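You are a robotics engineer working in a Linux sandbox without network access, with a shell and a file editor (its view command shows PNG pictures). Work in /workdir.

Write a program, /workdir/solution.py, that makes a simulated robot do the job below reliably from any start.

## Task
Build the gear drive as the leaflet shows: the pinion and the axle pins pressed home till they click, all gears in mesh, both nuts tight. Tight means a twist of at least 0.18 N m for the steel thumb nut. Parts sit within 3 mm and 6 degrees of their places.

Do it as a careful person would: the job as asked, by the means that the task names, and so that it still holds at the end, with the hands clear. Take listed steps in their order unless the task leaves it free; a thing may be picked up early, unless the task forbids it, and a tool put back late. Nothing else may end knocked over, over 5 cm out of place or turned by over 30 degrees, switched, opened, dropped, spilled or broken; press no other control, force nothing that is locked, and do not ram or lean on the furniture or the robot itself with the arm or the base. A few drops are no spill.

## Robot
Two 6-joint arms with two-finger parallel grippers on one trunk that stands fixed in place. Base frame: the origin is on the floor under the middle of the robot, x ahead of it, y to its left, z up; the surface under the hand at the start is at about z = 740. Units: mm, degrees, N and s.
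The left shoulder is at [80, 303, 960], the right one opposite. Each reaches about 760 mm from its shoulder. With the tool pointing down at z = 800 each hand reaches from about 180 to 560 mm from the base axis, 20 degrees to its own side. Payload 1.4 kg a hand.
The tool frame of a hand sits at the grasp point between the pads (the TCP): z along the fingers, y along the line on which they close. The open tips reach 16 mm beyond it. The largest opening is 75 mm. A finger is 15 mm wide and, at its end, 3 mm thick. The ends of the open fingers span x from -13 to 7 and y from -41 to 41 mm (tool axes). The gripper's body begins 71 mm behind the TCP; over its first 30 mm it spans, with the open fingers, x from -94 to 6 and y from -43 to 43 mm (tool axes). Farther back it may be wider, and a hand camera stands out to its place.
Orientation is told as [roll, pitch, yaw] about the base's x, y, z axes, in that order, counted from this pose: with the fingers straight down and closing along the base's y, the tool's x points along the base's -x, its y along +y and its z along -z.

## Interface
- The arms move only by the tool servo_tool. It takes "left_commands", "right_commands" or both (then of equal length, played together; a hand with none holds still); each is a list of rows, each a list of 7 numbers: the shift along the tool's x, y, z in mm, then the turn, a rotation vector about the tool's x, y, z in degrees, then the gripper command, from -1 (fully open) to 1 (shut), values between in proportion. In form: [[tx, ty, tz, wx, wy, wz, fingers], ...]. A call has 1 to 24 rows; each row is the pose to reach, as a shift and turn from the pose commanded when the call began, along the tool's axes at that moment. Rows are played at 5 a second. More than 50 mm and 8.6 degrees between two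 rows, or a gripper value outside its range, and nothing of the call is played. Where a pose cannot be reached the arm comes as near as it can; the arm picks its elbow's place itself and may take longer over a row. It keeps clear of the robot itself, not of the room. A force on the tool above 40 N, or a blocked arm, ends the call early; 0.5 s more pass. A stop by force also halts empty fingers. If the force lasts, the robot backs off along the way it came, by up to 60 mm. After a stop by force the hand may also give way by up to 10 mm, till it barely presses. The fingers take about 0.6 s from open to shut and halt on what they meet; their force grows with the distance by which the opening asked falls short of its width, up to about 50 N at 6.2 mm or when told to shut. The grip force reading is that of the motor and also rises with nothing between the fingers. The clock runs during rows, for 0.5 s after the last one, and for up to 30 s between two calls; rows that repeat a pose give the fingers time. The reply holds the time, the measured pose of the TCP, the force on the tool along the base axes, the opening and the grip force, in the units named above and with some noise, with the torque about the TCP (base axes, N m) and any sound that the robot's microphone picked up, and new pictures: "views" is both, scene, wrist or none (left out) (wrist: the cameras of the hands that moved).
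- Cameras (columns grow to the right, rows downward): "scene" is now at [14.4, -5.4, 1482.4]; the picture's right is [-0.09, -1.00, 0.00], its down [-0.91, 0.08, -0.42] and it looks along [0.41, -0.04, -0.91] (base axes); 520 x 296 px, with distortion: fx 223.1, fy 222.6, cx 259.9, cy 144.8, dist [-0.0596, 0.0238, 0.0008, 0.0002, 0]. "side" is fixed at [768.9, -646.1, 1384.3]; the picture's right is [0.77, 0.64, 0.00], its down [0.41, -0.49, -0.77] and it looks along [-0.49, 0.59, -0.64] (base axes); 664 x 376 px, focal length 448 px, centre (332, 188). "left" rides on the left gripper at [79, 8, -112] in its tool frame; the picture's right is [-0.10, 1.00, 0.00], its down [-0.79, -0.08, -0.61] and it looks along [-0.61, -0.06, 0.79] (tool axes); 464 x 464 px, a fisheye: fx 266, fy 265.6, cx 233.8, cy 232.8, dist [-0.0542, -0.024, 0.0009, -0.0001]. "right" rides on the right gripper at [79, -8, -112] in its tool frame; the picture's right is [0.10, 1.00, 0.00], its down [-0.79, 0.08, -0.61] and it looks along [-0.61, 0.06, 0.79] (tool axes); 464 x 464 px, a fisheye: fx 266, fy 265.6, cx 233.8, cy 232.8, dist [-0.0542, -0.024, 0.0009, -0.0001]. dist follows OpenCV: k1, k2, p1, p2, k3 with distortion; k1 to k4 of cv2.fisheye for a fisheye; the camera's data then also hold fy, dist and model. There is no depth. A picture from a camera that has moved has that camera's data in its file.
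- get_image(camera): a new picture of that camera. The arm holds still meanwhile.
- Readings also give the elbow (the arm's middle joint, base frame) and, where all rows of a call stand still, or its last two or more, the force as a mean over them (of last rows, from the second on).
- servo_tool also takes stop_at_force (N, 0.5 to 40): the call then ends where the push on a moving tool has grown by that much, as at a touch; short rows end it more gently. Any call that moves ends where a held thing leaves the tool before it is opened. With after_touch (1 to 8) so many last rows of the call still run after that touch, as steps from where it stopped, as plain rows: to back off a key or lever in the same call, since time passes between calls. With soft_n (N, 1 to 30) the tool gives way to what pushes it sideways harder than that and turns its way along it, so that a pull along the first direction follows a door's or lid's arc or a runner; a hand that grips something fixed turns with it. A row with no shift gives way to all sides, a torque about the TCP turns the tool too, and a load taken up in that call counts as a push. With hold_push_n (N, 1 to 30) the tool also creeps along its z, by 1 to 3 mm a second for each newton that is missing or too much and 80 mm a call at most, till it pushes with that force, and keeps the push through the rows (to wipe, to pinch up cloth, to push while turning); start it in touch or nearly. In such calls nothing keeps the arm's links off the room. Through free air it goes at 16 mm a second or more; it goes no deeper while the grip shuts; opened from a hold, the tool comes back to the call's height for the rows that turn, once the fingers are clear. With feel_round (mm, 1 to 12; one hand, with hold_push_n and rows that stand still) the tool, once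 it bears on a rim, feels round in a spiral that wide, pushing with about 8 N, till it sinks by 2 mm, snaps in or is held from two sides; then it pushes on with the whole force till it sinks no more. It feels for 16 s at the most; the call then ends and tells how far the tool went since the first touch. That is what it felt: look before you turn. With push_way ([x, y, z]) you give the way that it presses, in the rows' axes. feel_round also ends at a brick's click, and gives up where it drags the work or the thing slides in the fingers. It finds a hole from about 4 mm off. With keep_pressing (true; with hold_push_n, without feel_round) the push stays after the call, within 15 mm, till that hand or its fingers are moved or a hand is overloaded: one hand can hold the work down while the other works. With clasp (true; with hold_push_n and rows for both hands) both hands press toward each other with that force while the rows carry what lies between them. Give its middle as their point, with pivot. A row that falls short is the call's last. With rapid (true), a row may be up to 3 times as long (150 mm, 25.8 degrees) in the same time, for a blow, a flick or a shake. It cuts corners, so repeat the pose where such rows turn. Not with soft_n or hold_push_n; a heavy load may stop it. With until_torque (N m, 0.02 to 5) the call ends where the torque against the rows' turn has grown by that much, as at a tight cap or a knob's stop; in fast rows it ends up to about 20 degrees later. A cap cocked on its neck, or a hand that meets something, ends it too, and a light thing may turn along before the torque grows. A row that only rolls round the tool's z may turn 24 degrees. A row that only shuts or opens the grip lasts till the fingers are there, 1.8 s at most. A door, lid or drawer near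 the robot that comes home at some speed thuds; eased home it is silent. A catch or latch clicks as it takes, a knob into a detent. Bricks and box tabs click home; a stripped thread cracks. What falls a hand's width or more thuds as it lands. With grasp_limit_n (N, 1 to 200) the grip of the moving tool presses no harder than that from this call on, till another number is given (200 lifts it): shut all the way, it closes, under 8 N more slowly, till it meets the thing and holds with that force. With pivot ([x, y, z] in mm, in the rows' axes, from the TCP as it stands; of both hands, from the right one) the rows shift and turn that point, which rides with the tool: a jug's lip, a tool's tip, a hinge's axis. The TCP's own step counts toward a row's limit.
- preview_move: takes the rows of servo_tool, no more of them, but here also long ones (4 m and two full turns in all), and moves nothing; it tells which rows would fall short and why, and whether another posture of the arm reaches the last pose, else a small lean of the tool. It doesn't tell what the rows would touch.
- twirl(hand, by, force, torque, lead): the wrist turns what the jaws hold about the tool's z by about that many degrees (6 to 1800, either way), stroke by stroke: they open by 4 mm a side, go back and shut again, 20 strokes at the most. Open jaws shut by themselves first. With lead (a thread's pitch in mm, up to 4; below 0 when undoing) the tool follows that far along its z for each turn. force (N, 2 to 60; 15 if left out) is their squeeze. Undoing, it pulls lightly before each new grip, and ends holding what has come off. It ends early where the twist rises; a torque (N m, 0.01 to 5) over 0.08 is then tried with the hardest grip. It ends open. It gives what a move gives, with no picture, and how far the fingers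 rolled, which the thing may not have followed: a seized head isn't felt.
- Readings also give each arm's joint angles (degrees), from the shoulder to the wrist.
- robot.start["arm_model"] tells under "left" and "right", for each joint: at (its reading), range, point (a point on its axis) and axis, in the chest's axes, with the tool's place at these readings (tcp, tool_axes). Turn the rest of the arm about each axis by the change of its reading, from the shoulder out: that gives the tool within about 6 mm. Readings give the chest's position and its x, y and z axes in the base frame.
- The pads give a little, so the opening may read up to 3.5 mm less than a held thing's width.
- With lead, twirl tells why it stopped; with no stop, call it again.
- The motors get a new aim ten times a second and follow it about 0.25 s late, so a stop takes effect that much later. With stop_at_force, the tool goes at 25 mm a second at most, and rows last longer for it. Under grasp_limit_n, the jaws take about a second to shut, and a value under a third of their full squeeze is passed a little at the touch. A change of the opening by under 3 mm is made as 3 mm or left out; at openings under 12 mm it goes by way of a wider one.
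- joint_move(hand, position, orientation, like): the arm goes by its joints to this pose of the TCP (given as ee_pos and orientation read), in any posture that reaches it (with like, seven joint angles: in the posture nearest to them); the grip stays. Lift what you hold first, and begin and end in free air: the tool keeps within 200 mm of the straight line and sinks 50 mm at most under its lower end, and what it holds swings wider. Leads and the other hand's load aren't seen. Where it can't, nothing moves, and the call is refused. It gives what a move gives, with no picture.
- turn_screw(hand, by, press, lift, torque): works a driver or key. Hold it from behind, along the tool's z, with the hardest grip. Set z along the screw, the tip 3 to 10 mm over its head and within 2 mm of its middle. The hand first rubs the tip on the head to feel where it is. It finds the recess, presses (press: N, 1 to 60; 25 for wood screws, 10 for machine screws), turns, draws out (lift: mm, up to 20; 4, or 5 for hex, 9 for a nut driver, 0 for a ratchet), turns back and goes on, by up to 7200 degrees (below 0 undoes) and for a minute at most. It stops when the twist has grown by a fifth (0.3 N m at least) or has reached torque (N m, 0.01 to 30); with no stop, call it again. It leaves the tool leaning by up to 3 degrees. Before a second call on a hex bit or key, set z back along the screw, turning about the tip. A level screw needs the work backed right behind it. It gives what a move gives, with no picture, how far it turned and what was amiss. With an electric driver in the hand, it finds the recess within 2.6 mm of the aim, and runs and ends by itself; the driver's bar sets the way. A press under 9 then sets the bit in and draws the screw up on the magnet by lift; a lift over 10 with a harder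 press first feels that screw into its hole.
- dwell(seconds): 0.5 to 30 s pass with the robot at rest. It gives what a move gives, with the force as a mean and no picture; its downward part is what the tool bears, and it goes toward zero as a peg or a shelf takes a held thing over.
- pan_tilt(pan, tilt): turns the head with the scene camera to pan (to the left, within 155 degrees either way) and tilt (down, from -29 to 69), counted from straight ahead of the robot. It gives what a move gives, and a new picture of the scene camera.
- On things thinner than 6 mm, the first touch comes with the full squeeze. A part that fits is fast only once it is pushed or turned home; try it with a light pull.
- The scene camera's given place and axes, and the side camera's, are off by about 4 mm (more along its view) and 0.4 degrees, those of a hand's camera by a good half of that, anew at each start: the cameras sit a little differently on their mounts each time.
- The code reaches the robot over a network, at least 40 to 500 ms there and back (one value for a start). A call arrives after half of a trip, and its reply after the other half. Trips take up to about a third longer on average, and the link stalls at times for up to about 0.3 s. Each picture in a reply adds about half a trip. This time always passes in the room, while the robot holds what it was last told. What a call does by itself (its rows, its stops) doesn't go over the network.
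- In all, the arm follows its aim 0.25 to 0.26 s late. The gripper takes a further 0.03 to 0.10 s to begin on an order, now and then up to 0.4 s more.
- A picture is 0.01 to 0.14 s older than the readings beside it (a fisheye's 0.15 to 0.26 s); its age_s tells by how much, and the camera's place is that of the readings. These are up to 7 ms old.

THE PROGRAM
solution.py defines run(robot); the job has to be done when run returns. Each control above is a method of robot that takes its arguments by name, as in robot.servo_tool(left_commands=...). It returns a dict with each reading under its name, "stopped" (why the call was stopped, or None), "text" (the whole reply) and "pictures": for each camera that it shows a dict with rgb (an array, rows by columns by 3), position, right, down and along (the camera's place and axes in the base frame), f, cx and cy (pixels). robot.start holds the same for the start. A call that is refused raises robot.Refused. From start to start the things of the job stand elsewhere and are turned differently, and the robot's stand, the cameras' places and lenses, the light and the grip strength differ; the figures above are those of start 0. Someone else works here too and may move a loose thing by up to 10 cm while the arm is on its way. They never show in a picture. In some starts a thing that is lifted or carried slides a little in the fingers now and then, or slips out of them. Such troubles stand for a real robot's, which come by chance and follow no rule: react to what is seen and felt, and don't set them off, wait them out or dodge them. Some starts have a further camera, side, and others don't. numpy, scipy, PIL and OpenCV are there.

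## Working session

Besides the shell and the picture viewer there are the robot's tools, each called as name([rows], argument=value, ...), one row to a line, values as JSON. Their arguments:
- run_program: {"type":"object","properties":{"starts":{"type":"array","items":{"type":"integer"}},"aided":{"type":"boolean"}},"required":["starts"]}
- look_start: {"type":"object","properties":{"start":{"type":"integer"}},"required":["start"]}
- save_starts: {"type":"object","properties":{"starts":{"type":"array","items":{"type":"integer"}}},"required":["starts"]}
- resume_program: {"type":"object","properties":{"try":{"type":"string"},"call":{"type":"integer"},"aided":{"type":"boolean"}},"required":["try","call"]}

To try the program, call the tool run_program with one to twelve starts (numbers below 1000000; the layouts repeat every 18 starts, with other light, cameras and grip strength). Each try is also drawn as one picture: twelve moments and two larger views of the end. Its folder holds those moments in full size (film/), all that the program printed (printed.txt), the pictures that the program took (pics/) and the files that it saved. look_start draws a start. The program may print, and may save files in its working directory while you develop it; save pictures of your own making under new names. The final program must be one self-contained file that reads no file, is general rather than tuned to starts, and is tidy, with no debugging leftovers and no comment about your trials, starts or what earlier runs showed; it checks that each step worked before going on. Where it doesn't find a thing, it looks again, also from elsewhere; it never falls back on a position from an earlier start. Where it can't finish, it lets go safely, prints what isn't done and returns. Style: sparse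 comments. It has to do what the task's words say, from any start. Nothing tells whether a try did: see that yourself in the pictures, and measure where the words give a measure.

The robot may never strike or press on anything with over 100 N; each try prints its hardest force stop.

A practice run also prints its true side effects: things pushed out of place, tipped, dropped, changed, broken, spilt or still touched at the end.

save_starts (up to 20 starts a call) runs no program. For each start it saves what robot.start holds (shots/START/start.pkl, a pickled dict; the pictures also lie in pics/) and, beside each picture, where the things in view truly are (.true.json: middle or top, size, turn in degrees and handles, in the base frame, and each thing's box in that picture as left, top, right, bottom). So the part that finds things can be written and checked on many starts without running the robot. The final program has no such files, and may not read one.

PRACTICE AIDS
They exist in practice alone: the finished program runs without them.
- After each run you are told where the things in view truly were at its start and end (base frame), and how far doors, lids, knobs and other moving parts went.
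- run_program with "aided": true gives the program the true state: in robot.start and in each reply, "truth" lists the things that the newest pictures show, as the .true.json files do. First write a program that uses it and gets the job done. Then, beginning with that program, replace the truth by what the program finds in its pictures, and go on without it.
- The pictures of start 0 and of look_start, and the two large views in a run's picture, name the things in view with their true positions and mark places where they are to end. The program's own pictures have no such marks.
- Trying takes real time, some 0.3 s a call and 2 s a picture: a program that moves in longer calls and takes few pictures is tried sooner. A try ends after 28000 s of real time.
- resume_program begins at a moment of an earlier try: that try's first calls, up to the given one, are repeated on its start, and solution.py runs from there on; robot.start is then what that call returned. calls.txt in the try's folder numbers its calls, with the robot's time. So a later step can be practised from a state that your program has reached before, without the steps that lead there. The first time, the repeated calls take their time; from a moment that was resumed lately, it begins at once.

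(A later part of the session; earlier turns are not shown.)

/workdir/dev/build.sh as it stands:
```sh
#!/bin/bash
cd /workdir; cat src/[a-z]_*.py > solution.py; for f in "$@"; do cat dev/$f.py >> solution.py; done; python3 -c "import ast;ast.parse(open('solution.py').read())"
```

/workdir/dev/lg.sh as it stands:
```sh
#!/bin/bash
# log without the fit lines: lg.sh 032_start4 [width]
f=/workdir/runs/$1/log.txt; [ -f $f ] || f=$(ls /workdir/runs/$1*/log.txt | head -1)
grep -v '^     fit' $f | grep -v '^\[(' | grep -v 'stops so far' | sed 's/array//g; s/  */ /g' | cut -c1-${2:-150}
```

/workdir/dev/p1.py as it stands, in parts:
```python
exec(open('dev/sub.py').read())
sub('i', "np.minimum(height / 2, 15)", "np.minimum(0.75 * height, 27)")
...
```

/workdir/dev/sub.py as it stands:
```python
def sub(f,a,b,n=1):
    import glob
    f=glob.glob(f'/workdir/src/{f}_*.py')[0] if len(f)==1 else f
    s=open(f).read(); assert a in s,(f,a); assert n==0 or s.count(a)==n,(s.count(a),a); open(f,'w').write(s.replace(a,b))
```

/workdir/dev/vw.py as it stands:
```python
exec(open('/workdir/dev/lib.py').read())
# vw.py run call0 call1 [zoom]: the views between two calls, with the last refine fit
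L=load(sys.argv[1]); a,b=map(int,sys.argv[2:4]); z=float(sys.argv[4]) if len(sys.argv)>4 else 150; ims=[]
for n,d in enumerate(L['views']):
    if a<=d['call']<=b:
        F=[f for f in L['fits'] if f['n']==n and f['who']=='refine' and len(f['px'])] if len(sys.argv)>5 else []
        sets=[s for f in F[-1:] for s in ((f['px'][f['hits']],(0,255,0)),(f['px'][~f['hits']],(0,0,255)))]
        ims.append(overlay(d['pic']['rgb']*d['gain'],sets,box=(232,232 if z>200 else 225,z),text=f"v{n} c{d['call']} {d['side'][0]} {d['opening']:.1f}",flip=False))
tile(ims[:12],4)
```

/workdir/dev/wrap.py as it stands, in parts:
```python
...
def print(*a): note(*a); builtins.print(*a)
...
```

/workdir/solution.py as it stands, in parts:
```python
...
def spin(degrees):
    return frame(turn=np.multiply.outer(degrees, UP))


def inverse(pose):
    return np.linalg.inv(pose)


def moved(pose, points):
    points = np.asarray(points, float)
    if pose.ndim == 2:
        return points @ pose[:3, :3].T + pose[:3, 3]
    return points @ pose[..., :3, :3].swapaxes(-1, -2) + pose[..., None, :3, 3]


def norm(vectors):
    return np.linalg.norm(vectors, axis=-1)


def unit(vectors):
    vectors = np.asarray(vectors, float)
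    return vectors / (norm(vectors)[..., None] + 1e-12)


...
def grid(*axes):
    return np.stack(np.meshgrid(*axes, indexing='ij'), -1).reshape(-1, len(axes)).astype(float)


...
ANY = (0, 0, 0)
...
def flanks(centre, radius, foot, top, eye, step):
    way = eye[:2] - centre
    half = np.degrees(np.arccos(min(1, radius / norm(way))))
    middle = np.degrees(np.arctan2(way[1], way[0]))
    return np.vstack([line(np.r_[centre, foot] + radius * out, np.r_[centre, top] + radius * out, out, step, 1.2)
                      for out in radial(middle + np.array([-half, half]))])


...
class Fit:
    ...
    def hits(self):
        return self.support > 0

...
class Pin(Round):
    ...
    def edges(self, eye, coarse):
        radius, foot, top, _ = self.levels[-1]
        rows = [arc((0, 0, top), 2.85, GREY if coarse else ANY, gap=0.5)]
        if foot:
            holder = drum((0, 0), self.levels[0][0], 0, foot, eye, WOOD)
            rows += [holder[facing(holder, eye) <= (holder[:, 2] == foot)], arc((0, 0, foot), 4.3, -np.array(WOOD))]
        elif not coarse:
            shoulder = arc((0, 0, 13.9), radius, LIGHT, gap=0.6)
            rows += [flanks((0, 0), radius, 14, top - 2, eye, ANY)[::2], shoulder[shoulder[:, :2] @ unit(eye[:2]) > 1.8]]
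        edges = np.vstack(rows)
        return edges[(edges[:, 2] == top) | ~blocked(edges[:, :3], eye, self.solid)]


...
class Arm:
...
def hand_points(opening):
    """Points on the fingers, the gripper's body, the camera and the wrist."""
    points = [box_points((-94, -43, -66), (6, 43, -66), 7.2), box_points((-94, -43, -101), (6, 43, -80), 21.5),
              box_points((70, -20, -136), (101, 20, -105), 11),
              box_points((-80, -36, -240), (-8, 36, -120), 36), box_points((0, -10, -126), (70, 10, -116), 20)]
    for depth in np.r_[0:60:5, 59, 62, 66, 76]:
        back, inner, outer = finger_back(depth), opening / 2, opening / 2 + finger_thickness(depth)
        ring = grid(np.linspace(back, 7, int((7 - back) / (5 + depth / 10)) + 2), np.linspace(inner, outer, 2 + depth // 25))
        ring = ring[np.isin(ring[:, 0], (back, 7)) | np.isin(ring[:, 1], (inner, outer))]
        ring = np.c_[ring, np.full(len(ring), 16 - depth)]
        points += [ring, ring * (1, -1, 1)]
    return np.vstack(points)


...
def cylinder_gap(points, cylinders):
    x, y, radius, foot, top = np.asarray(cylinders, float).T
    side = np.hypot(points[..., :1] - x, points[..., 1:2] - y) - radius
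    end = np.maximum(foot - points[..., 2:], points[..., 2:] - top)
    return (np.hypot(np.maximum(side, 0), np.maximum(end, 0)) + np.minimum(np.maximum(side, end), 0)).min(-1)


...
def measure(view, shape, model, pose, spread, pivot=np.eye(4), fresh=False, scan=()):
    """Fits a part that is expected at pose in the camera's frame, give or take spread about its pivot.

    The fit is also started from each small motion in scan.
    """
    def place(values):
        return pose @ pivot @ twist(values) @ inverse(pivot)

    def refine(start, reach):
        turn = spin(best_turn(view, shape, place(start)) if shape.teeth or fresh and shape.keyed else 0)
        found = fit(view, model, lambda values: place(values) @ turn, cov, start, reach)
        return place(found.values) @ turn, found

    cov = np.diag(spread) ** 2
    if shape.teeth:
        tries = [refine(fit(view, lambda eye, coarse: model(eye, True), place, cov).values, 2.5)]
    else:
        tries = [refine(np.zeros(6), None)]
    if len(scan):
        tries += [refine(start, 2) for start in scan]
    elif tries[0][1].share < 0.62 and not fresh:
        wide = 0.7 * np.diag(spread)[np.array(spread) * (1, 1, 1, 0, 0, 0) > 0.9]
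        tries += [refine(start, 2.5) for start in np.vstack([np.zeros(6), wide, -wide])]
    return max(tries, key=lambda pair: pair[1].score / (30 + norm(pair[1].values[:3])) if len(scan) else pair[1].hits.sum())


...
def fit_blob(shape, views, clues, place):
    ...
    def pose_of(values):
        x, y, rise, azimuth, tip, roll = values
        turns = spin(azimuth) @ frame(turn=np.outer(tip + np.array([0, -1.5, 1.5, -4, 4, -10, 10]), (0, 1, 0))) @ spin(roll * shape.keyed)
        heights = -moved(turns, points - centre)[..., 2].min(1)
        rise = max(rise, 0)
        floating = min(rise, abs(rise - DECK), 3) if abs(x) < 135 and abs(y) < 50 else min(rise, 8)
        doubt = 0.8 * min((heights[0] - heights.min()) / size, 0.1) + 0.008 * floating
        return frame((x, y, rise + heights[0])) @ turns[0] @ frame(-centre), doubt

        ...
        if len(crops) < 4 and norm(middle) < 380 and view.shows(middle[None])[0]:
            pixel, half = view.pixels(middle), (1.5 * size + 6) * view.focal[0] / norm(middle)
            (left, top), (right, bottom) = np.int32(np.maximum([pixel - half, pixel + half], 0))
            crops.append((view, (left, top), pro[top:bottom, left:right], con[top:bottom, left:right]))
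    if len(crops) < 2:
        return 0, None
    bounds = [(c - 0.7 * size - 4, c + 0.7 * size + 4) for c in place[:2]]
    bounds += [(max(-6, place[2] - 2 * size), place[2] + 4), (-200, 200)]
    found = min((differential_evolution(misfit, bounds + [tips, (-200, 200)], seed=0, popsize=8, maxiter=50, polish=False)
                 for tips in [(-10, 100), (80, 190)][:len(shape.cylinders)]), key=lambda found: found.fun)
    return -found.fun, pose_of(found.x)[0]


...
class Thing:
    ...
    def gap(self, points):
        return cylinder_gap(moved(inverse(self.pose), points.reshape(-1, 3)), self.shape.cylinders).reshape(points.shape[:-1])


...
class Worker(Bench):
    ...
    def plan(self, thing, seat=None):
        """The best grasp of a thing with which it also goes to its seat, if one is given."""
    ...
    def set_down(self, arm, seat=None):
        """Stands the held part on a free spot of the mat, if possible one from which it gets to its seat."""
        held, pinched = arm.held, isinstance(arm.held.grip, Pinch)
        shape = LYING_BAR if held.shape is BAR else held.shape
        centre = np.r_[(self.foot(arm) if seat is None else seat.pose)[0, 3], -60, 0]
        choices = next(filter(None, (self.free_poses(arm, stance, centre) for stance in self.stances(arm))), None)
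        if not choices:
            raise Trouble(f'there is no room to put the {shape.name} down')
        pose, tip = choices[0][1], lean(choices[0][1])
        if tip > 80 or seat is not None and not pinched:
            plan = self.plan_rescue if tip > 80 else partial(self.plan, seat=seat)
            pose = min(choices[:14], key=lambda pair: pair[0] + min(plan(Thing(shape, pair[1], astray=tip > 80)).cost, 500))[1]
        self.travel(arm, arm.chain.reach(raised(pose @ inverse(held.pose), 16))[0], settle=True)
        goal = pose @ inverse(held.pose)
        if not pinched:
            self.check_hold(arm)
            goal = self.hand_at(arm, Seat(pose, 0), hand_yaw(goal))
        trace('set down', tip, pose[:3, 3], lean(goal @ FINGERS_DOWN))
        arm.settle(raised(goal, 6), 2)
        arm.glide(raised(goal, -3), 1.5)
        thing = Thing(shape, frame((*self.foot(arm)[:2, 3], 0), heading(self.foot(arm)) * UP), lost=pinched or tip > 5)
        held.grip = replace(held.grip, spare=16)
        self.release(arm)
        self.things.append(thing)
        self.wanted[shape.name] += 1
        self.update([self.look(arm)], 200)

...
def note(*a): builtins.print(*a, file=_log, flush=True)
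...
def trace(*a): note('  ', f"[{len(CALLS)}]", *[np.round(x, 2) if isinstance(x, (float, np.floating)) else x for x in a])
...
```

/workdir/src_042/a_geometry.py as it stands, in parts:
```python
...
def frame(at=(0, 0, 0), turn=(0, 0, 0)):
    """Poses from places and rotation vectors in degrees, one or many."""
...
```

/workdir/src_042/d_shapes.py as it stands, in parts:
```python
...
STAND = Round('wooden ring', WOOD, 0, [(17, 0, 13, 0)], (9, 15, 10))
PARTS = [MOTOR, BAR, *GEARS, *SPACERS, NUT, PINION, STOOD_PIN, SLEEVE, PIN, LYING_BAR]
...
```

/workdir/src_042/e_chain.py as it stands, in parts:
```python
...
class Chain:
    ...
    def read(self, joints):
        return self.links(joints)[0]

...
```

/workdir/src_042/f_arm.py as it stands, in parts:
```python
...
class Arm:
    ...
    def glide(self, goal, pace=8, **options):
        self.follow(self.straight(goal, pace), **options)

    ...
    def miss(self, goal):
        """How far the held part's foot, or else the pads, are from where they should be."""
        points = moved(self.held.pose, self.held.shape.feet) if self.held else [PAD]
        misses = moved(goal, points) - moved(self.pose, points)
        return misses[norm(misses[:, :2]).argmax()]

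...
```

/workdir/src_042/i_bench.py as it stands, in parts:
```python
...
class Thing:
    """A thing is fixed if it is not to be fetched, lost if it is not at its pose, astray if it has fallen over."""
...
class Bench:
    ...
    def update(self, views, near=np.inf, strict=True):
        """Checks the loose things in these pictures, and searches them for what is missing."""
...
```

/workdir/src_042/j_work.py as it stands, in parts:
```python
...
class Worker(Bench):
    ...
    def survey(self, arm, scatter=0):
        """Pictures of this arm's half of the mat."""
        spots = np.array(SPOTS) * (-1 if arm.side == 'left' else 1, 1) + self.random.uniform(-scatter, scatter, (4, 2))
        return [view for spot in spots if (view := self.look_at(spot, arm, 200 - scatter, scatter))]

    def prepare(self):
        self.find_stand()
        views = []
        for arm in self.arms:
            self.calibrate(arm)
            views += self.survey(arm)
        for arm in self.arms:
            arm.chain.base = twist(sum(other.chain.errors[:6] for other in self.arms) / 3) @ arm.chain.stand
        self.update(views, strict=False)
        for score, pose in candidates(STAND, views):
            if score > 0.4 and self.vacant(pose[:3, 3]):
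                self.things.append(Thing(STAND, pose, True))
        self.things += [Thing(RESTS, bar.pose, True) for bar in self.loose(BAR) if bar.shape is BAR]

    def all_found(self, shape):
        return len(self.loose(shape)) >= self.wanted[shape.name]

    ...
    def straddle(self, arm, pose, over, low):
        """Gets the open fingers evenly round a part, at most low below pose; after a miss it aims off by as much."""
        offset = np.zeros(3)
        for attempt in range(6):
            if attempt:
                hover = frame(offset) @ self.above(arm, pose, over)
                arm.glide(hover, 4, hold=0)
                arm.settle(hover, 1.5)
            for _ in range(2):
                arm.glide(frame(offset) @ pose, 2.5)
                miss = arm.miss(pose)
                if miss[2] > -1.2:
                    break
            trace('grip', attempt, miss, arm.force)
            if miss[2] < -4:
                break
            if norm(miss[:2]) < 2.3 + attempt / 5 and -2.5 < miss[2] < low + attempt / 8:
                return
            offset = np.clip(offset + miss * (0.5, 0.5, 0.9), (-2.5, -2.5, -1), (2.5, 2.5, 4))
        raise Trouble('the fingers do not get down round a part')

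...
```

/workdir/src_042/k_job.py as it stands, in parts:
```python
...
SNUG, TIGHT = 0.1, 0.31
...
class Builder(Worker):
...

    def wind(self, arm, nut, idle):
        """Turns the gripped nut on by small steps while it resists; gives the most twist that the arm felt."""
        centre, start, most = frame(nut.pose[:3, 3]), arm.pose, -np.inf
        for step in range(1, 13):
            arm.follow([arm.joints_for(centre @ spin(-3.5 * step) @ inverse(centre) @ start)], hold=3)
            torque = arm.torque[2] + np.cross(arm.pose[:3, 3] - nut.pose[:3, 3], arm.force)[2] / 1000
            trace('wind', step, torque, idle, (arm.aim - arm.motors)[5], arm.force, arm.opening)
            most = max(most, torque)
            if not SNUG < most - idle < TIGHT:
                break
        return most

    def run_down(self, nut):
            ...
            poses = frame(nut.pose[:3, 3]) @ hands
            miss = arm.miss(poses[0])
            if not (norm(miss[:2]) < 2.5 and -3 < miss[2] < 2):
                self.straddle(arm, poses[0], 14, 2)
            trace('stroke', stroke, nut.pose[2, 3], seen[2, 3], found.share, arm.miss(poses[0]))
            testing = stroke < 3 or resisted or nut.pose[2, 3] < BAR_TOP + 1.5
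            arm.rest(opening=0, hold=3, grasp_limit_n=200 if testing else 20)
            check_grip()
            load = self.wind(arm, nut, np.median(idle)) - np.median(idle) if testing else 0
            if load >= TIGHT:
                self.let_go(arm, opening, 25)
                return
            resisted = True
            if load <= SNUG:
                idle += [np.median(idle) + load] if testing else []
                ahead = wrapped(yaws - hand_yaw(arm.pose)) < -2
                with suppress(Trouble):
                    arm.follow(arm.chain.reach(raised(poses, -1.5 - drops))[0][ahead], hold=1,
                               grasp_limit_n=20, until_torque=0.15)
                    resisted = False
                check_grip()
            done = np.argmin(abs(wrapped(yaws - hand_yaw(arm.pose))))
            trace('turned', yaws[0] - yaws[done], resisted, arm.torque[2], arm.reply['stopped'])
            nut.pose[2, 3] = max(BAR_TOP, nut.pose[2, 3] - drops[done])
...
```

```bash
cd /workdir && for r in 101 102 104 105 106 100; do echo == $r; dev/lg.sh 042_start$r 110 | grep -B8 "do not get down" | grep -v " wind " | tail -18; done
```

```text
== 101
 [634] stroke 2 83.88 84.7 0.78 [-0.75 -0.08 0.28]
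 [637] turned 152.31 False 0.04 None
 [642] grip 0 [ 1. -1.13 0.21] [0.14 0.05 0.77]
 [642] stroke 3 83.24 83.88 0.76 [ 1. -1.13 0.21]
 [644] turned 152.31 False 0.01 None
 [649] grip 0 [ 1.3 -0.19 4.36] [-0.03 -1.11 0.28]
 [653] grip 1 [ -1. -1.97 -10.8 ] [ 0.42 2.13 -0.1 ]
 [653] TROUBLE the fingers do not get down round a part
--
 [764] grip 0 [1.11 0.3 1.87] [-0.16 -2.35 0.02]
 [764] stroke 11 77.4 78.06 0.61 [1.11 0.3 1.87]
STEP thumb nut 2 1982.7 770
 [772] plan True 93.22 right 135 40
 [781] grip 0 [-0.46 2.5 1.94] [ 1.72 -3.13 0.76]
 [785] grip 1 [ 1.68 -2.44 -5.03] [-0.3 0.28 0.38]
 [785] TROUBLE the fingers do not get down round a part
== 102
 [341] home [-0.63 0.58 0.52] 0.23 [ 0.6 -0.07 2.35] 
 [341] home [-0.63 0.58 0.52] 0.23 [ 0.6 -0.07 2.35] 
 [345] inspect [-0.26 0.13 0.67] 0.0 0.84
STEP the blue spacer 850.1 345
 [345] plan False 89.0 right 120 54
 [356] grip 0 [-1.42 1.1 4.07] [ 0.98 -2.47 0.82]
 [362] grip 1 [ 1.4 -0.66 -4.56] [ 1.53 -3.08 0.44]
 [362] TROUBLE the fingers do not get down round a part
--
 [868] turned 152.31 False 0.01 None
 [874] grip 0 [ 0.53 -1.59 -2.54] [ 0.14 -0.15 0.96]
 [877] grip 1 [-1.93 3.42 4.71] [ 0.2 -1.25 0.28]
 [882] grip 2 [ 0.86 -1.3 -1.81] [ 0.69 -0.79 0.08]
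 [882] stroke 6 81.53 82.46 0.63 [ 0.86 -1.3 -1.81]
 [885] turned 152.31 False 0.07 None
 [890] grip 0 [1.28 1.13 4.27] [ 0.22 -0.92 0.12]
 [895] grip 1 [-0.31 -2.47 -7.19] [-0.29 1.89 -0.52]
 [895] TROUBLE the fingers do not get down round a part
== 104
 [579] turned 152.31 False 0.07 None
 [584] grip 0 [ 1.38 -0.32 0.55] [-0.6 -0.05 0.54]
 [584] stroke 1 84.38 85.05 0.88 [ 1.38 -0.32 0.55]
 [587] turned 152.31 False 0.09 None
 [592] grip 0 [ 1.68 -0.16 3.17] [-0.61 -0.84 0.26]
 [596] grip 1 [-0.55 -0.03 -6.3 ] [1.35 2.56 0.27]
 [596] TROUBLE the fingers do not get down round a part
== 105
 [703] stroke 4 82.48 83.17 0.79 [-1.31 -1.03 0.12]
 [705] turned 152.31 False 0.02 None
 [709] stroke 5 81.86 82.51 0.76 [-0.87 0.17 0.81]
 [711] turned 152.31 False 0.05 None
 [715] stroke 6 81.46 82.44 0.77 [-0.19 -1.43 1.69]
 [717] turned 152.31 False 0.04 None
 [722] grip 0 [-0.43 -0.36 3.33] [-1.05 1.33 -0.28]
 [726] grip 1 [ 0.49 1.86 -4.92] [ 1.26 -1.25 -0.22]
 [726] TROUBLE the fingers do not get down round a part
== 106
 [556] stroke 7 81.55 82.55 0.61 [0.59 1.78 1.45]
 [559] turned 152.31 False 0.05 None
 [565] grip 0 [ 0.06 0.56 -0.56] [-0.94 -1.44 -0.1 ]
 [565] stroke 8 80.95 81.64 0.66 [ 0.06 0.56 -0.56]
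 [568] turned 152.31 False 0.04 None
 [574] grip 0 [-0.03 1.35 3.94] [-0.91 -1.32 0.23]
 [578] grip 1 [ 0.32 -0.52 -5.97] [1.77 2.59 0.3 ]
 [578] TROUBLE the fingers do not get down round a part
--
 [740] turned 152.31 False 0.01 None
 [744] stroke 7 80.93 81.45 0.65 [ 1.31 -1.99 -2.39]
 [747] turned 152.31 False 0.02 None
 [751] stroke 8 80.15 80.57 0.65 [ 1.39 0.3 -1.25]
 [754] turned 152.31 False 0.04 None
 [760] grip 0 [ 2.3 -2. -1.19] [-0.05 -0.8 0.74]
 [764] grip 1 [-0.56 2.17 3.69] [ 0.28 -0.84 0.21]
 [768] grip 2 [-1.64 1.06 -4.01] [ 0.69 -2.02 -0.25]
 [768] TROUBLE the fingers do not get down round a part
== 100
 [84] insert 0 [0.02 0.38] -8.39 0.14 [-0.47 0.21 2.49]
 [85] home [ 1.06 -1.05 -0.22] 0.32 [ 0.48 -0.44 1.03] 
 [85] home [ 1.06 -1.05 -0.22] 0.32 [ 0.48 -0.44 1.03] 
 [89] inspect [ 0.45 -0.48 -0.7 ] 0.29 0.91
STEP the pinion 239.8 89
 [89] plan True 39.06 right 345 -16
 [100] grip 0 [0.41 3.31 1.08] [ 0.02 -3.44 0.51]
 [105] grip 1 [ 0.39 -4.12 -7.04] [-0.62 -1.53 2.29]
 [105] TROUBLE the fingers do not get down round a part
```

```bash
cd /workdir && dev/lg.sh 042_start103 120 | sed -n '/\[618\] stroke 14/,/STEP thumb nut 2/p' | grep -v "stopped in row" | cut -c1-90; echo; for r in 100 105; do dev/lg.sh 042_start$r 120 | grep -v "stopped in row" | tail -14 | cut -c1-90; done
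```

```text
 [618] stroke 14 78.34 79.28 0.66 [ 1.2 -1.09 -1.45]
 [622] turned 152.31 True -0.04 None
 [626] stroke 15 77.94 78.93 0.77 [ 0.93 -2.08 -0.89]
 [628] wind 1 0.06 0.05 -0.96 [ 0.47 -2.33 0.26] 25.2
 [630] turned 6.92 True -0.01 None
 [633] stroke 16 77.95 78.81 0.69 [-1.34 0.58 -1.75]
 [635] wind 1 0.02 0.05 -0.68 [ 0.22 -0.83 0.38] 25.5
 [637] turned 6.92 True 0.07 None
 [640] stroke 17 78.0 78.91 0.8 [-0.26 -1.31 -1.52]
 [642] wind 1 0.08 0.05 -1.34 [ 0.2 -1.73 -0.03] 25.5
 [644] turned 13.85 True 0.05 None
 [647] stroke 18 78.01 78.89 0.7 [ 0.55 -0.81 -1.93]
 [649] wind 1 0.12 0.05 -1.39 [-0.28 -1.2 0.22] 25.5
 [651] turned 13.85 True 0.04 None
 [654] stroke 19 78.16 79.26 0.7 [ 1.15 -1.51 -0.78]
 [656] wind 1 0.09 0.06 -1.21 [ 0.1 -1.69 0.28] 25.5
 [658] turned 13.85 True 0.07 None
 [661] stroke 20 77.94 78.48 0.73 [-0.31 -1.34 -2.68]
 [663] wind 1 0.1 0.06 -1.45 [-0.56 -1.69 -0.03] 25.5
 [665] turned 83.08 True 0.14 None
 [668] stroke 21 77.79 78.81 0.73 [ 0.37 -0.68 -1. ]
 [670] wind 1 0.13 0.07 -1.46 [ 0.1 -0.73 0.3 ] 25.5
 [672] turned 13.85 True 0.03 None
 [675] stroke 22 77.85 78.8 0.8 [-0.69 -0.27 -1. ]
 [677] wind 1 0.15 0.07 -1.61 [ 0.03 -1.13 0.33] 25.5
 [679] turned 13.85 True 0.2 None
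 [682] stroke 23 77.84 78.69 0.86 [-0.79 -0.6 -1.52]
 [684] wind 1 0.11 0.07 -1.42 [-0.3 -1.34 0.56] 25.5
 [686] turned 13.85 True 0.1 None
 [689] stroke 24 77.88 78.81 0.72 [ 0.75 -1.54 -1.19]
 [691] wind 1 0.11 0.08 -1.87 [-0.3 -1.77 0.37] 25.5
 [692] turned 152.31 False 0.05 None
 [695] TROUBLE the nut does not get tight
 [697] sweep left 0 180.0 27.69
 [701] grip 0 [-0.68 -0.8 -0.45] [0.15 0.04 0.73]
 [701] stroke 0 77.27 77.96 0.77 [-0.68 -0.8 -0.45]
 [703] wind 1 0.31 0.05 -2.56 [-0.46 -1.91 0.67] 26.2
 [704] wind 2 0.21 0.05 -2.1 [-0.69 -1.47 0.42] 25.9
 [705] wind 3 0.09 0.05 -1.18 [-0.93 -1.94 0.75] 25.5
 [706] wind 4 0.06 0.05 -0.93 [-2.24 -1.03 0.43] 25.2
 [707] wind 5 0.2 0.05 -1.77 [-2.19 -1.51 0.61] 24.8
 [708] wind 6 0.46 0.05 -2.78 [-1.84 -2.22 0.82] 24.8
STEP thumb nut 2 1939.7 711

 [803] stroke 12 78.22 79.16 0.66 [ 0.46 -0.26 -1.56]
 [806] turned 152.31 False 0.03 None
 [810] stroke 13 77.75 78.64 0.69 [ 0.08 0.47 -2.05]
 [812] wind 1 0.05 0.05 0.62 [ 2.35 -1.61 0.13] 26.2
 [813] turned 152.31 False 0.05 None
 [817] stroke 14 77.27 78.14 0.65 [ 1.22 -0.43 -1.65]
 [819] wind 1 0.05 0.05 1.39 [ 1.36 -1.03 0.3 ] 25.9
 [821] turned 48.46 True 0.02 None
 [824] stroke 15 77.23 78.23 0.61 [ 0.9 -0.44 -0.32]
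 [826] wind 1 0.32 0.05 2.23 [ 0.93 -1.55 0.15] 25.3
 [827] wind 2 0.31 0.05 2.74 [ 1.08 -2.29 0.3 ] 25.3
 [828] wind 3 0.34 0.05 2.82 [ 1.02 -2.25 -0.18] 25.3
 [829] wind 4 0.48 0.05 3.26 [ 1.06 -3.12 0.34] 25.3
rss 271
 [761] stroke 4 78.91 79.83 0.75 [0.43 1.37 1.14]
 [763] turned 152.31 False 0.03 None
 [768] stroke 5 78.45 79.37 0.72 [1.55 1.19 1.61]
 [770] turned 152.31 False 0.08 None
 [774] stroke 6 77.99 78.88 0.63 [-0.26 0.47 1.05]
 [776] wind 1 0.08 0.04 1.21 [1.38 0.18 0.35] 25.8
 [777] turned 152.31 False 0.03 None
 [781] stroke 7 77.6 78.62 0.8 [0.69 0.45 0.81]
 [783] wind 1 0.05 0.04 0.97 [ 1.52 -0.01 0.06] 26.2
 [785] turned 55.38 True -0.07 None
 [788] stroke 8 77.46 78.33 0.75 [1.65 1.44 0.76]
 [790] wind 1 0.27 0.04 2.3 [ 1.74 -0.24 -0.08] 26.2
 [791] wind 2 0.38 0.04 2.63 [ 1.63 -1.9 0.05] 26.2
rss 307
```

```bash
cd /workdir && dev/lg.sh 042_start102 130 | sed -n '/STEP the motor/,/STEP the pinion/p'; dev/lg.sh 042_start101 130 | sed -n '/STEP the pinion/,/STEP axle pin 1/p';  dev/lg.sh 042_start100 130 | sed -n '/STEP the pinion/,/STEP axle pin 1/p'; dev/lg.sh 042_start104 130 | sed -n '/STEP the bridge/,/STEP thumb nut 1/p'
```

```text
STEP the motor 155.1 61
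 [61] plan False 38.49 right 0 33
 [66] TROUBLE the motor is not where it was
 [70] plan False 82.52 right 0 47
 [77] grip 0 [ 0.62 -1.23 -2.22] [0.27 0.56 0.41]
 [83] set down 0.0 [ 280. -132. 0.] 47.46
 [89] plan False 2.4 right 0 0
 [91] TROUBLE something is in the way of the motor
 [93] plan False 62.4 right 120 0
 [100] grip 0 [ 0.94 -0.6 -0.08] [ 0.21 -0.09 0.74]
 [104] TROUBLE the fingers did not close on the motor
 [108] plan False 62.41 right 60 0
 [116] grip 0 [ 1.26 -1.07 -0.55] [ 0.11 -0.06 0.54]
 [122] set down 0.0 [350. -66. 0.] 0.14
 [128] plan True 24.38 right 180 0
 [135] grip 0 [ 0.37 0.64 -0.83] [-0.09 -0.71 0.72]
 [149] insert 0 [-0.36 0.56] -7.35 0.22 [ 0.46 -0.49 -0.1 ]
 [150] home [-0.29 0.66 -0.27] 0.26 [-1.29 2.35 -0.7 ] 
 [150] home [-0.29 0.66 -0.27] 0.26 [-1.29 2.35 -0.7 ] 
 [154] inspect [-0.51 0.5 -0.41] 0.06 0.9
STEP the pinion 373.0 154
STEP the pinion 290.5 106
 [106] plan True 31.59 right 75 -8
 [116] grip 0 [ 1.26 -0.54 -1.11] [0.1 0.24 0.52]
 [130] insert 0 [-1.62 0.91] 0.11 0.15 [ 0.85 -0.05 4.77]
 [136] insert 1 [-1.99 0.48] -0.18 0.46 [1.13 1.46 6.87]
 [143] insert 2 [1.75 2.08] 0.52 0.28 [ 1.86 -1.05 5.42]
 [150] insert 3 [-2.07 -0.27] -0.59 0.34 [ 1.71 -0.63 5.52]
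 [157] insert 4 [-1.27 1.33] 0.54 0.51 [1.07 1.23 7.15]
 [163] insert 5 [ 3.34 -0.95] 0.74 0.4 [1.48 0.21 6.81]
 [167] insert 6 [-2.57 -1.04] -0.06 0.09 [1.37 0.11 6.1 ]
 [171] insert 7 [-1.09 0.04] -8.45 0.14 [0.25 0.4 4.12]
 [173] heard: snap
 [173] home [-1.65 -0.06 0.22] 0.52 [-0.09 0.86 14.05] snap
 [177] inspect [-0.1 -0.38 -0.62] -82.56 0.87
 [180] inspect [-0.55 -0.15 -0.06] -0.69 0.92
STEP axle pin 1 481.0 180
STEP the pinion 239.8 89
 [89] plan True 39.06 right 345 -16
 [100] grip 0 [0.41 3.31 1.08] [ 0.02 -3.44 0.51]
 [105] grip 1 [ 0.39 -4.12 -7.04] [-0.62 -1.53 2.29]
 [105] TROUBLE the fingers do not get down round a part
 [109] plan True 40.55 right 105 16
 [118] grip 0 [-0.95 0.02 -0.73] [ 0.12 0.99 -0.66]
 [127] insert 0 [-1.17 2.19] 0.87 0.33 [ 0.28 -0.53 7.48]
 [134] insert 1 [-0.31 0. ] -0.54 0.27 [ 0.04 -0.49 7.51]
 [140] insert 2 [-0.47 1.54] 0.7 0.28 [-0.16 -0.46 8.23]
 [147] insert 3 [-0.45 -0.32] -8.2 0.47 [-0.04 -0.35 3.41]
 [150] heard: snap
 [150] home [-0.7 0.31 -0.56] 0.15 [-0.09 0.33 17.31] snap
 [154] inspect [0.24 0.04 0.22] 84.0 0.5
 [156] inspect [ 0.24 -0.06 -0.62] 0.08 0.88
STEP axle pin 1 406.1 156
STEP the bridge bar 1145.8 447
 [447] plan True 14.27 right 180 0
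 [457] grip 0 [ 1.06 -1.01 0.02] [-0.1 0. 0.39]
 [461] stopped in row 4 (right hand): the held thing left the tool; the commanded pose is now the measured one
 [462] TROUBLE the right arm was stopped: stopped in row 4 (right hand): the held thing left the tool; the commanded pose is now t
 [467] plan False 5.28 left 0.0 0.0
 [478] grip 0 [ 0.89 0.88 -0.36] [-0.04 -0.67 2.62]
 [483] set down 0.0 [-210. 0. 0.] 0.15
 [492] plan True 42.45 left 0 25
 [500] grip 0 [-0.49 0.46 -1.15] [-0.21 -0.2 2.81]
 [517] insert 0 [ 0.16 -0.28] -16.45 0.5 [0.11 0.16 0.14]
 [518] home [-0.04 -0.15 0.46] 0.38 [ 0.17 -0.27 3.75] 
 [518] home [-0.04 -0.15 0.46] 0.38 [ 0.17 -0.27 3.75] 
 [522] inspect [ 0.18 0.1 -0.01] 0.03 0.94
STEP thumb nut 1 1333.9 522
```

```bash
cd /workdir && for f in runs/042_start*/log.txt runs/041_start*/log.txt runs/037_start*/log.txt; do python3 - $f <<'E'
import sys,collections
l=[x for x in open(sys.argv[1]) if x.startswith('[(')][0]; T=eval(l); c=collections.Counter(n for n,p in T)
want={'motor':1,'pinion':1,'axle pin':3,'sleeve':2,'thumb nut':2,'bridge bar':1,**{f'{c} {k}':1 for c in('yellow','orange','blue') for k in('gear','spacer')}}
print(sys.argv[1][5:-8],{k:v-c[k] for k,v in want.items() if c[k]!=v},'rings',c['wooden ring'], [t for t in T if t[0] in('pinion','motor')] if '102' in sys.argv[1] else '')
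E
done; python3 dev/vw.py 042_start102/ 61 125 232
```

```text
042_start100 {} rings 2 
042_start101 {} rings 2 
042_start102 {'pinion': 1} rings 2 [('motor', [91.0, 120.0])]
042_start103 {} rings 2 
042_start104 {} rings 2 
042_start105 {'thumb nut': 1, 'orange spacer': 1} rings 2 
042_start106 {} rings 2 
042_start107 {} rings 2 
041_start1 {} rings 2 
041_start11 {} rings 2 
041_start14 {} rings 2 
041_start17 {} rings 2 
041_start6 {} rings 2 
041_start9 {} rings 2 
037_start26 {'yellow gear': 1} rings 2 
037_start27 {} rings 2 
037_start30 {'sleeve': 1} rings 2 
037_start34 {} rings 2 
037_start35 {} rings 2 
037_start39 {'motor': 1} rings 2 
037_start46 {} rings 2 
037_start51 {'orange spacer': 1} rings 2 
```

View /workdir/v/a.png

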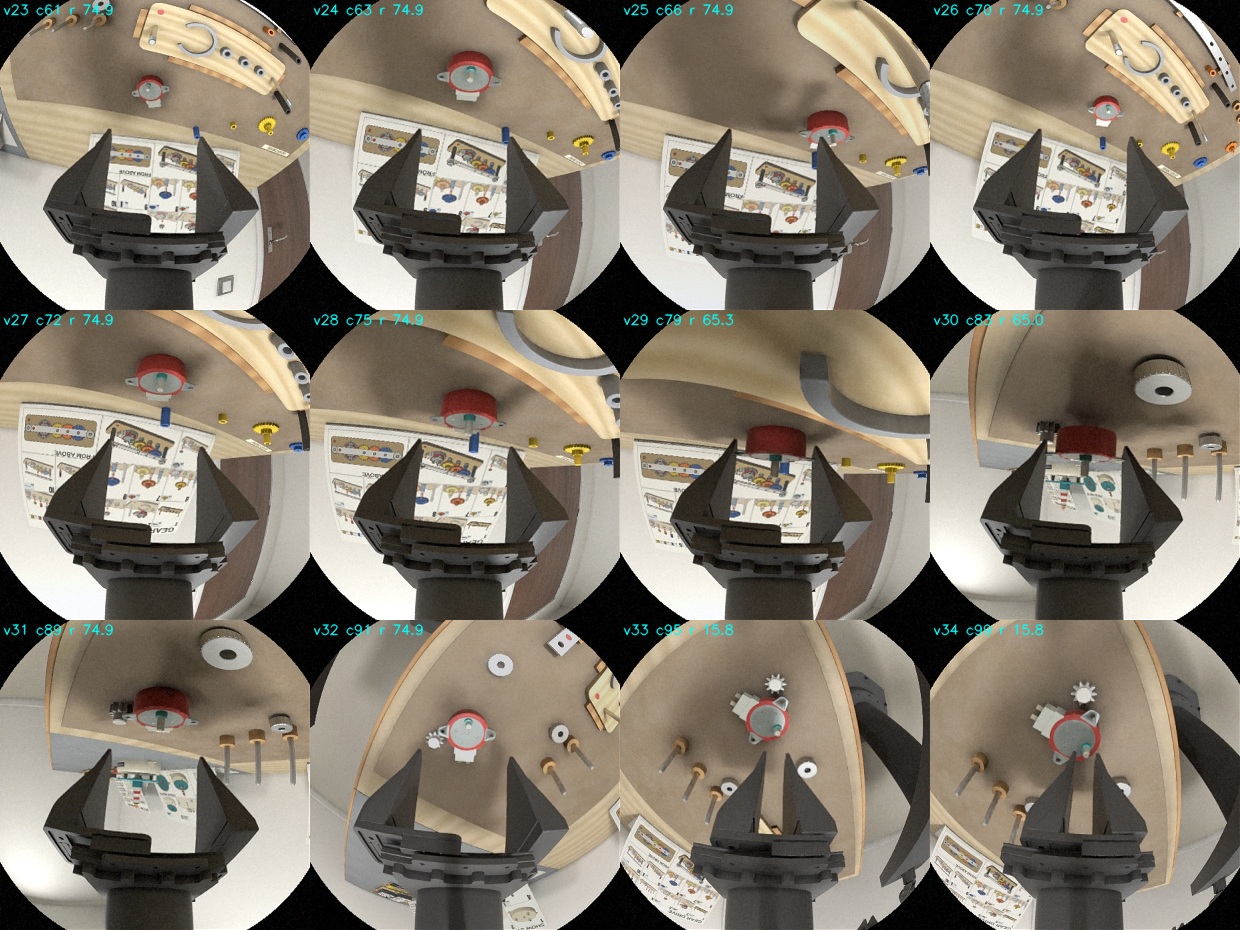

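```bash
cd /workdir && python3 - <<'E'
exec(open('dev/sub.py').read())
sub('j', '''                self.things.append(Thing(STAND, pose, True))
''', '''                self.things.append(Thing(STAND, pose, True))
        for scatter, arm in product((30, 60), self.arms[::-1]):
            if not all(map(self.all_found, PARTS)) and (views := self.survey(arm, scatter)):
                self.update(views, 260, strict=False)
''')
sub('j', '''            for _ in range(2):
                arm.glide(frame(offset) @ pose, 2.5)
''', '''            descends = arm.miss(pose)[2] < -5
            for _ in range(2):
                arm.glide(frame(offset) @ pose, 2.5)
''')
sub('j', '''            if miss[2] < -4:
                break
''', '''            if miss[2] + offset[2] < -4:
                break
''')
sub('j', "offset = np.clip(offset + miss * (0.5, 0.5, 0.9), (-2.5, -2.5, -1), (2.5, 2.5, 4))", "offset = np.clip(offset + descends * miss * (0.5, 0.5, 0.7), (-2.5, -2.5, -1), (2.5, 2.5, 4))")
sub('k', '''    def wind(self, arm, nut, idle):
        """Turns the gripped nut on by small steps while it resists; gives the most twist that the arm felt."""
''', '''    def wind(self, arm, nut, idle, fewest):
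        """Turns the gripped nut on by small steps while it resists; gives the most twist that was felt beyond idle."""
''')
sub('k', '''            most = max(most, torque)
            if not SNUG < most - idle < TIGHT:
                break
''', '''            most = max(most, torque - idle)
            if most >= TIGHT or most <= SNUG and step >= fewest:
                break
''')
sub('k', "load = self.wind(arm, nut, np.median(idle)) - np.median(idle) if testing else 0", "load = self.wind(arm, nut, np.median(idle), 4 if resisted else 1) if testing else 0")
sub('k', '''            resisted = True
            if load <= SNUG:
                idle += [np.median(idle) + load] if testing else []
''', '''            if testing and not resisted and load <= SNUG:
                idle.append(np.median(idle) + load)
            resisted = True
            if load <= SNUG:
''')
E
grep -n "def run_down" -A52 src/k_job.py | tail -32; awk 'length>120{print FILENAME": "FNR": "length}' src/*.py
```

```text
218-                self.straddle(arm, poses[0], 14, 2)
219-            trace('stroke', stroke, nut.pose[2, 3], seen[2, 3], found.share, arm.miss(poses[0]))
220-            testing = stroke < 3 or resisted or nut.pose[2, 3] < BAR_TOP + 1.5
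221-            arm.rest(opening=0, hold=3, grasp_limit_n=200 if testing else 20)
222-            check_grip()
223-            load = self.wind(arm, nut, np.median(idle), 4 if resisted else 1) if testing else 0
224-            if load >= TIGHT:
225-                self.let_go(arm, opening, 25)
226-                return
227-            if testing and not resisted and load <= SNUG:
228-                idle.append(np.median(idle) + load)
229-            resisted = True
230-            if load <= SNUG:
231-                ahead = wrapped(yaws - hand_yaw(arm.pose)) < -2
232-                with suppress(Trouble):
233-                    arm.follow(arm.chain.reach(raised(poses, -1.5 - drops))[0][ahead], hold=1,
234-                               grasp_limit_n=20, until_torque=0.15)
235-                    resisted = False
236-                check_grip()
237-            done = np.argmin(abs(wrapped(yaws - hand_yaw(arm.pose))))
238-            trace('turned', yaws[0] - yaws[done], resisted, arm.torque[2], arm.reply['stopped'])
239-            nut.pose[2, 3] = max(BAR_TOP, nut.pose[2, 3] - drops[done])
240-            arm.rest(opening=opening, hold=3)
241-            arm.follow(arm.chain.reach(frame(nut.pose[:3, 3]) @ hands)[0][max(done - 1, 0)::-1])
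242-        raise Trouble('the nut does not get tight')
243-
244-    def true_motor(self):
245-        """Turns the motor back if it has been dragged round in its ring; gives that motion."""
246-        motor = next(thing for thing in self.things if thing.shape is MOTOR and thing.fixed)
247-        self.things.remove(motor)
248-        motor = self.inspect(MOTOR, MOTOR_SEAT) or motor
249-        motor.pose[2, 3] = DECK
src/d_shapes.py: 177: 121
src/g_room.py: 19: 125
src/h_find.py: 121: 124
src/h_find.py: 186: 138
src/h_find.py: 214: 122
src/i_bench.py: 20: 126
src/j_work.py: 442: 127
src/k_job.py: 76: 142
```

```bash
cd /workdir && python3 - <<'E'
exec(open('dev/sub.py').read())
sub('d', '''            rows += [flanks((0, 0), radius, 14, top - 2, eye, ANY)[::2], shoulder[shoulder[:, :2] @ unit(eye[:2]) > 1.8]]
''', '''            rows += [flanks((0, 0), radius, 14, top - 2, eye, ANY)[::2],
                     shoulder[shoulder[:, :2] @ unit(eye[:2]) > 1.8]]
''')
sub('g', '''        ring = grid(np.linspace(back, 7, int((7 - back) / (5 + depth / 10)) + 2), np.linspace(inner, outer, 2 + depth // 25))
''', '''        ring = grid(np.linspace(back, 7, int((7 - back) / (5 + depth / 10)) + 2),
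                    np.linspace(inner, outer, 2 + depth // 25))
''')
sub('h', '''    return max(tries, key=lambda pair: pair[1].score / (30 + norm(pair[1].values[:3])) if len(scan) else pair[1].hits.sum())
''', '''    return max(tries, key=lambda pair: pair[1].hits.sum())
''')
sub('h', '''        tries += [refine(start, 2) for start in scan]
    elif tries''', '''        tries += [refine(start, 2) for start in scan]
        return max(tries, key=lambda pair: pair[1].score / (30 + norm(pair[1].values[:3])))
    if tries''')
sub('h', '''        turns = spin(azimuth) @ frame(turn=np.outer(tip + np.array([0, -1.5, 1.5, -4, 4, -10, 10]), (0, 1, 0))) @ spin(roll * shape.keyed)
''', '''        tips = np.outer(tip + np.array([0, -1.5, 1.5, -4, 4, -10, 10]), (0, 1, 0))
        turns = spin(azimuth) @ frame(turn=tips) @ spin(roll * shape.keyed)
''')
sub('h', '''    found = min((differential_evolution(misfit, bounds + [tips, (-200, 200)], seed=0, popsize=8, maxiter=50, polish=False)
                 for tips in [(-10, 100), (80, 190)][:len(shape.cylinders)]), key=lambda found: found.fun)
''', '''    search = partial(differential_evolution, misfit, seed=0, popsize=8, maxiter=50, polish=False)
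    found = min((search(bounds + [tips, (-200, 200)]) for tips in [(-10, 100), (80, 190)][:len(shape.cylinders)]),
                key=lambda found: found.fun)
''')
sub('i', '''        return cylinder_gap(moved(inverse(self.pose), points.reshape(-1, 3)), self.shape.cylinders).reshape(points.shape[:-1])
''', '''        local = moved(inverse(self.pose), points.reshape(-1, 3))
        return cylinder_gap(local, self.shape.cylinders).reshape(points.shape[:-1])
''')
sub('j', '''            pose = min(choices[:14], key=lambda pair: pair[0] + min(plan(Thing(shape, pair[1], astray=tip > 80)).cost, 500))[1]
''', '''            costs = [cost + min(plan(Thing(shape, pose, astray=tip > 80)).cost, 500) for cost, pose in choices[:14]]
            pose = choices[np.argmin(costs)][1]
''')
E
awk 'length>120{print FILENAME": "FNR": "length}' src/*.py
cat > dev/final.sh <<'E'
#!/bin/bash
# the program without its trace lines
cd /workdir; cat src/[a-z]_*.py | grep -v '^ *trace(' > solution.py; python3 -c "import ast;ast.parse(open('solution.py').read())"; grep -n "trace\|note(" solution.py
E
chmod +x dev/final.sh; dev/final.sh; python3 -m pyflakes solution.py 2>&1 | head; python3 dev/t40.py 041_start17/ 2>&1 | tail -5; dev/build.sh wrap x6
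```

```text
src/k_job.py: 76: 142
1388:        vague = np.trace(cov[:3, :3]) > 30
python3.13: No module named pyflakes
    return self._map_async(func, iterable, mapstar, chunksize).get()
           ~~~~~~~~~~~~~~~~~~~~~~~~~~~~~~~~~~~~~~~~~~~~~~~~~~~~~~~^^
    raise self._value
ValueError: invalid literal for int() with base 10: '17/'
```

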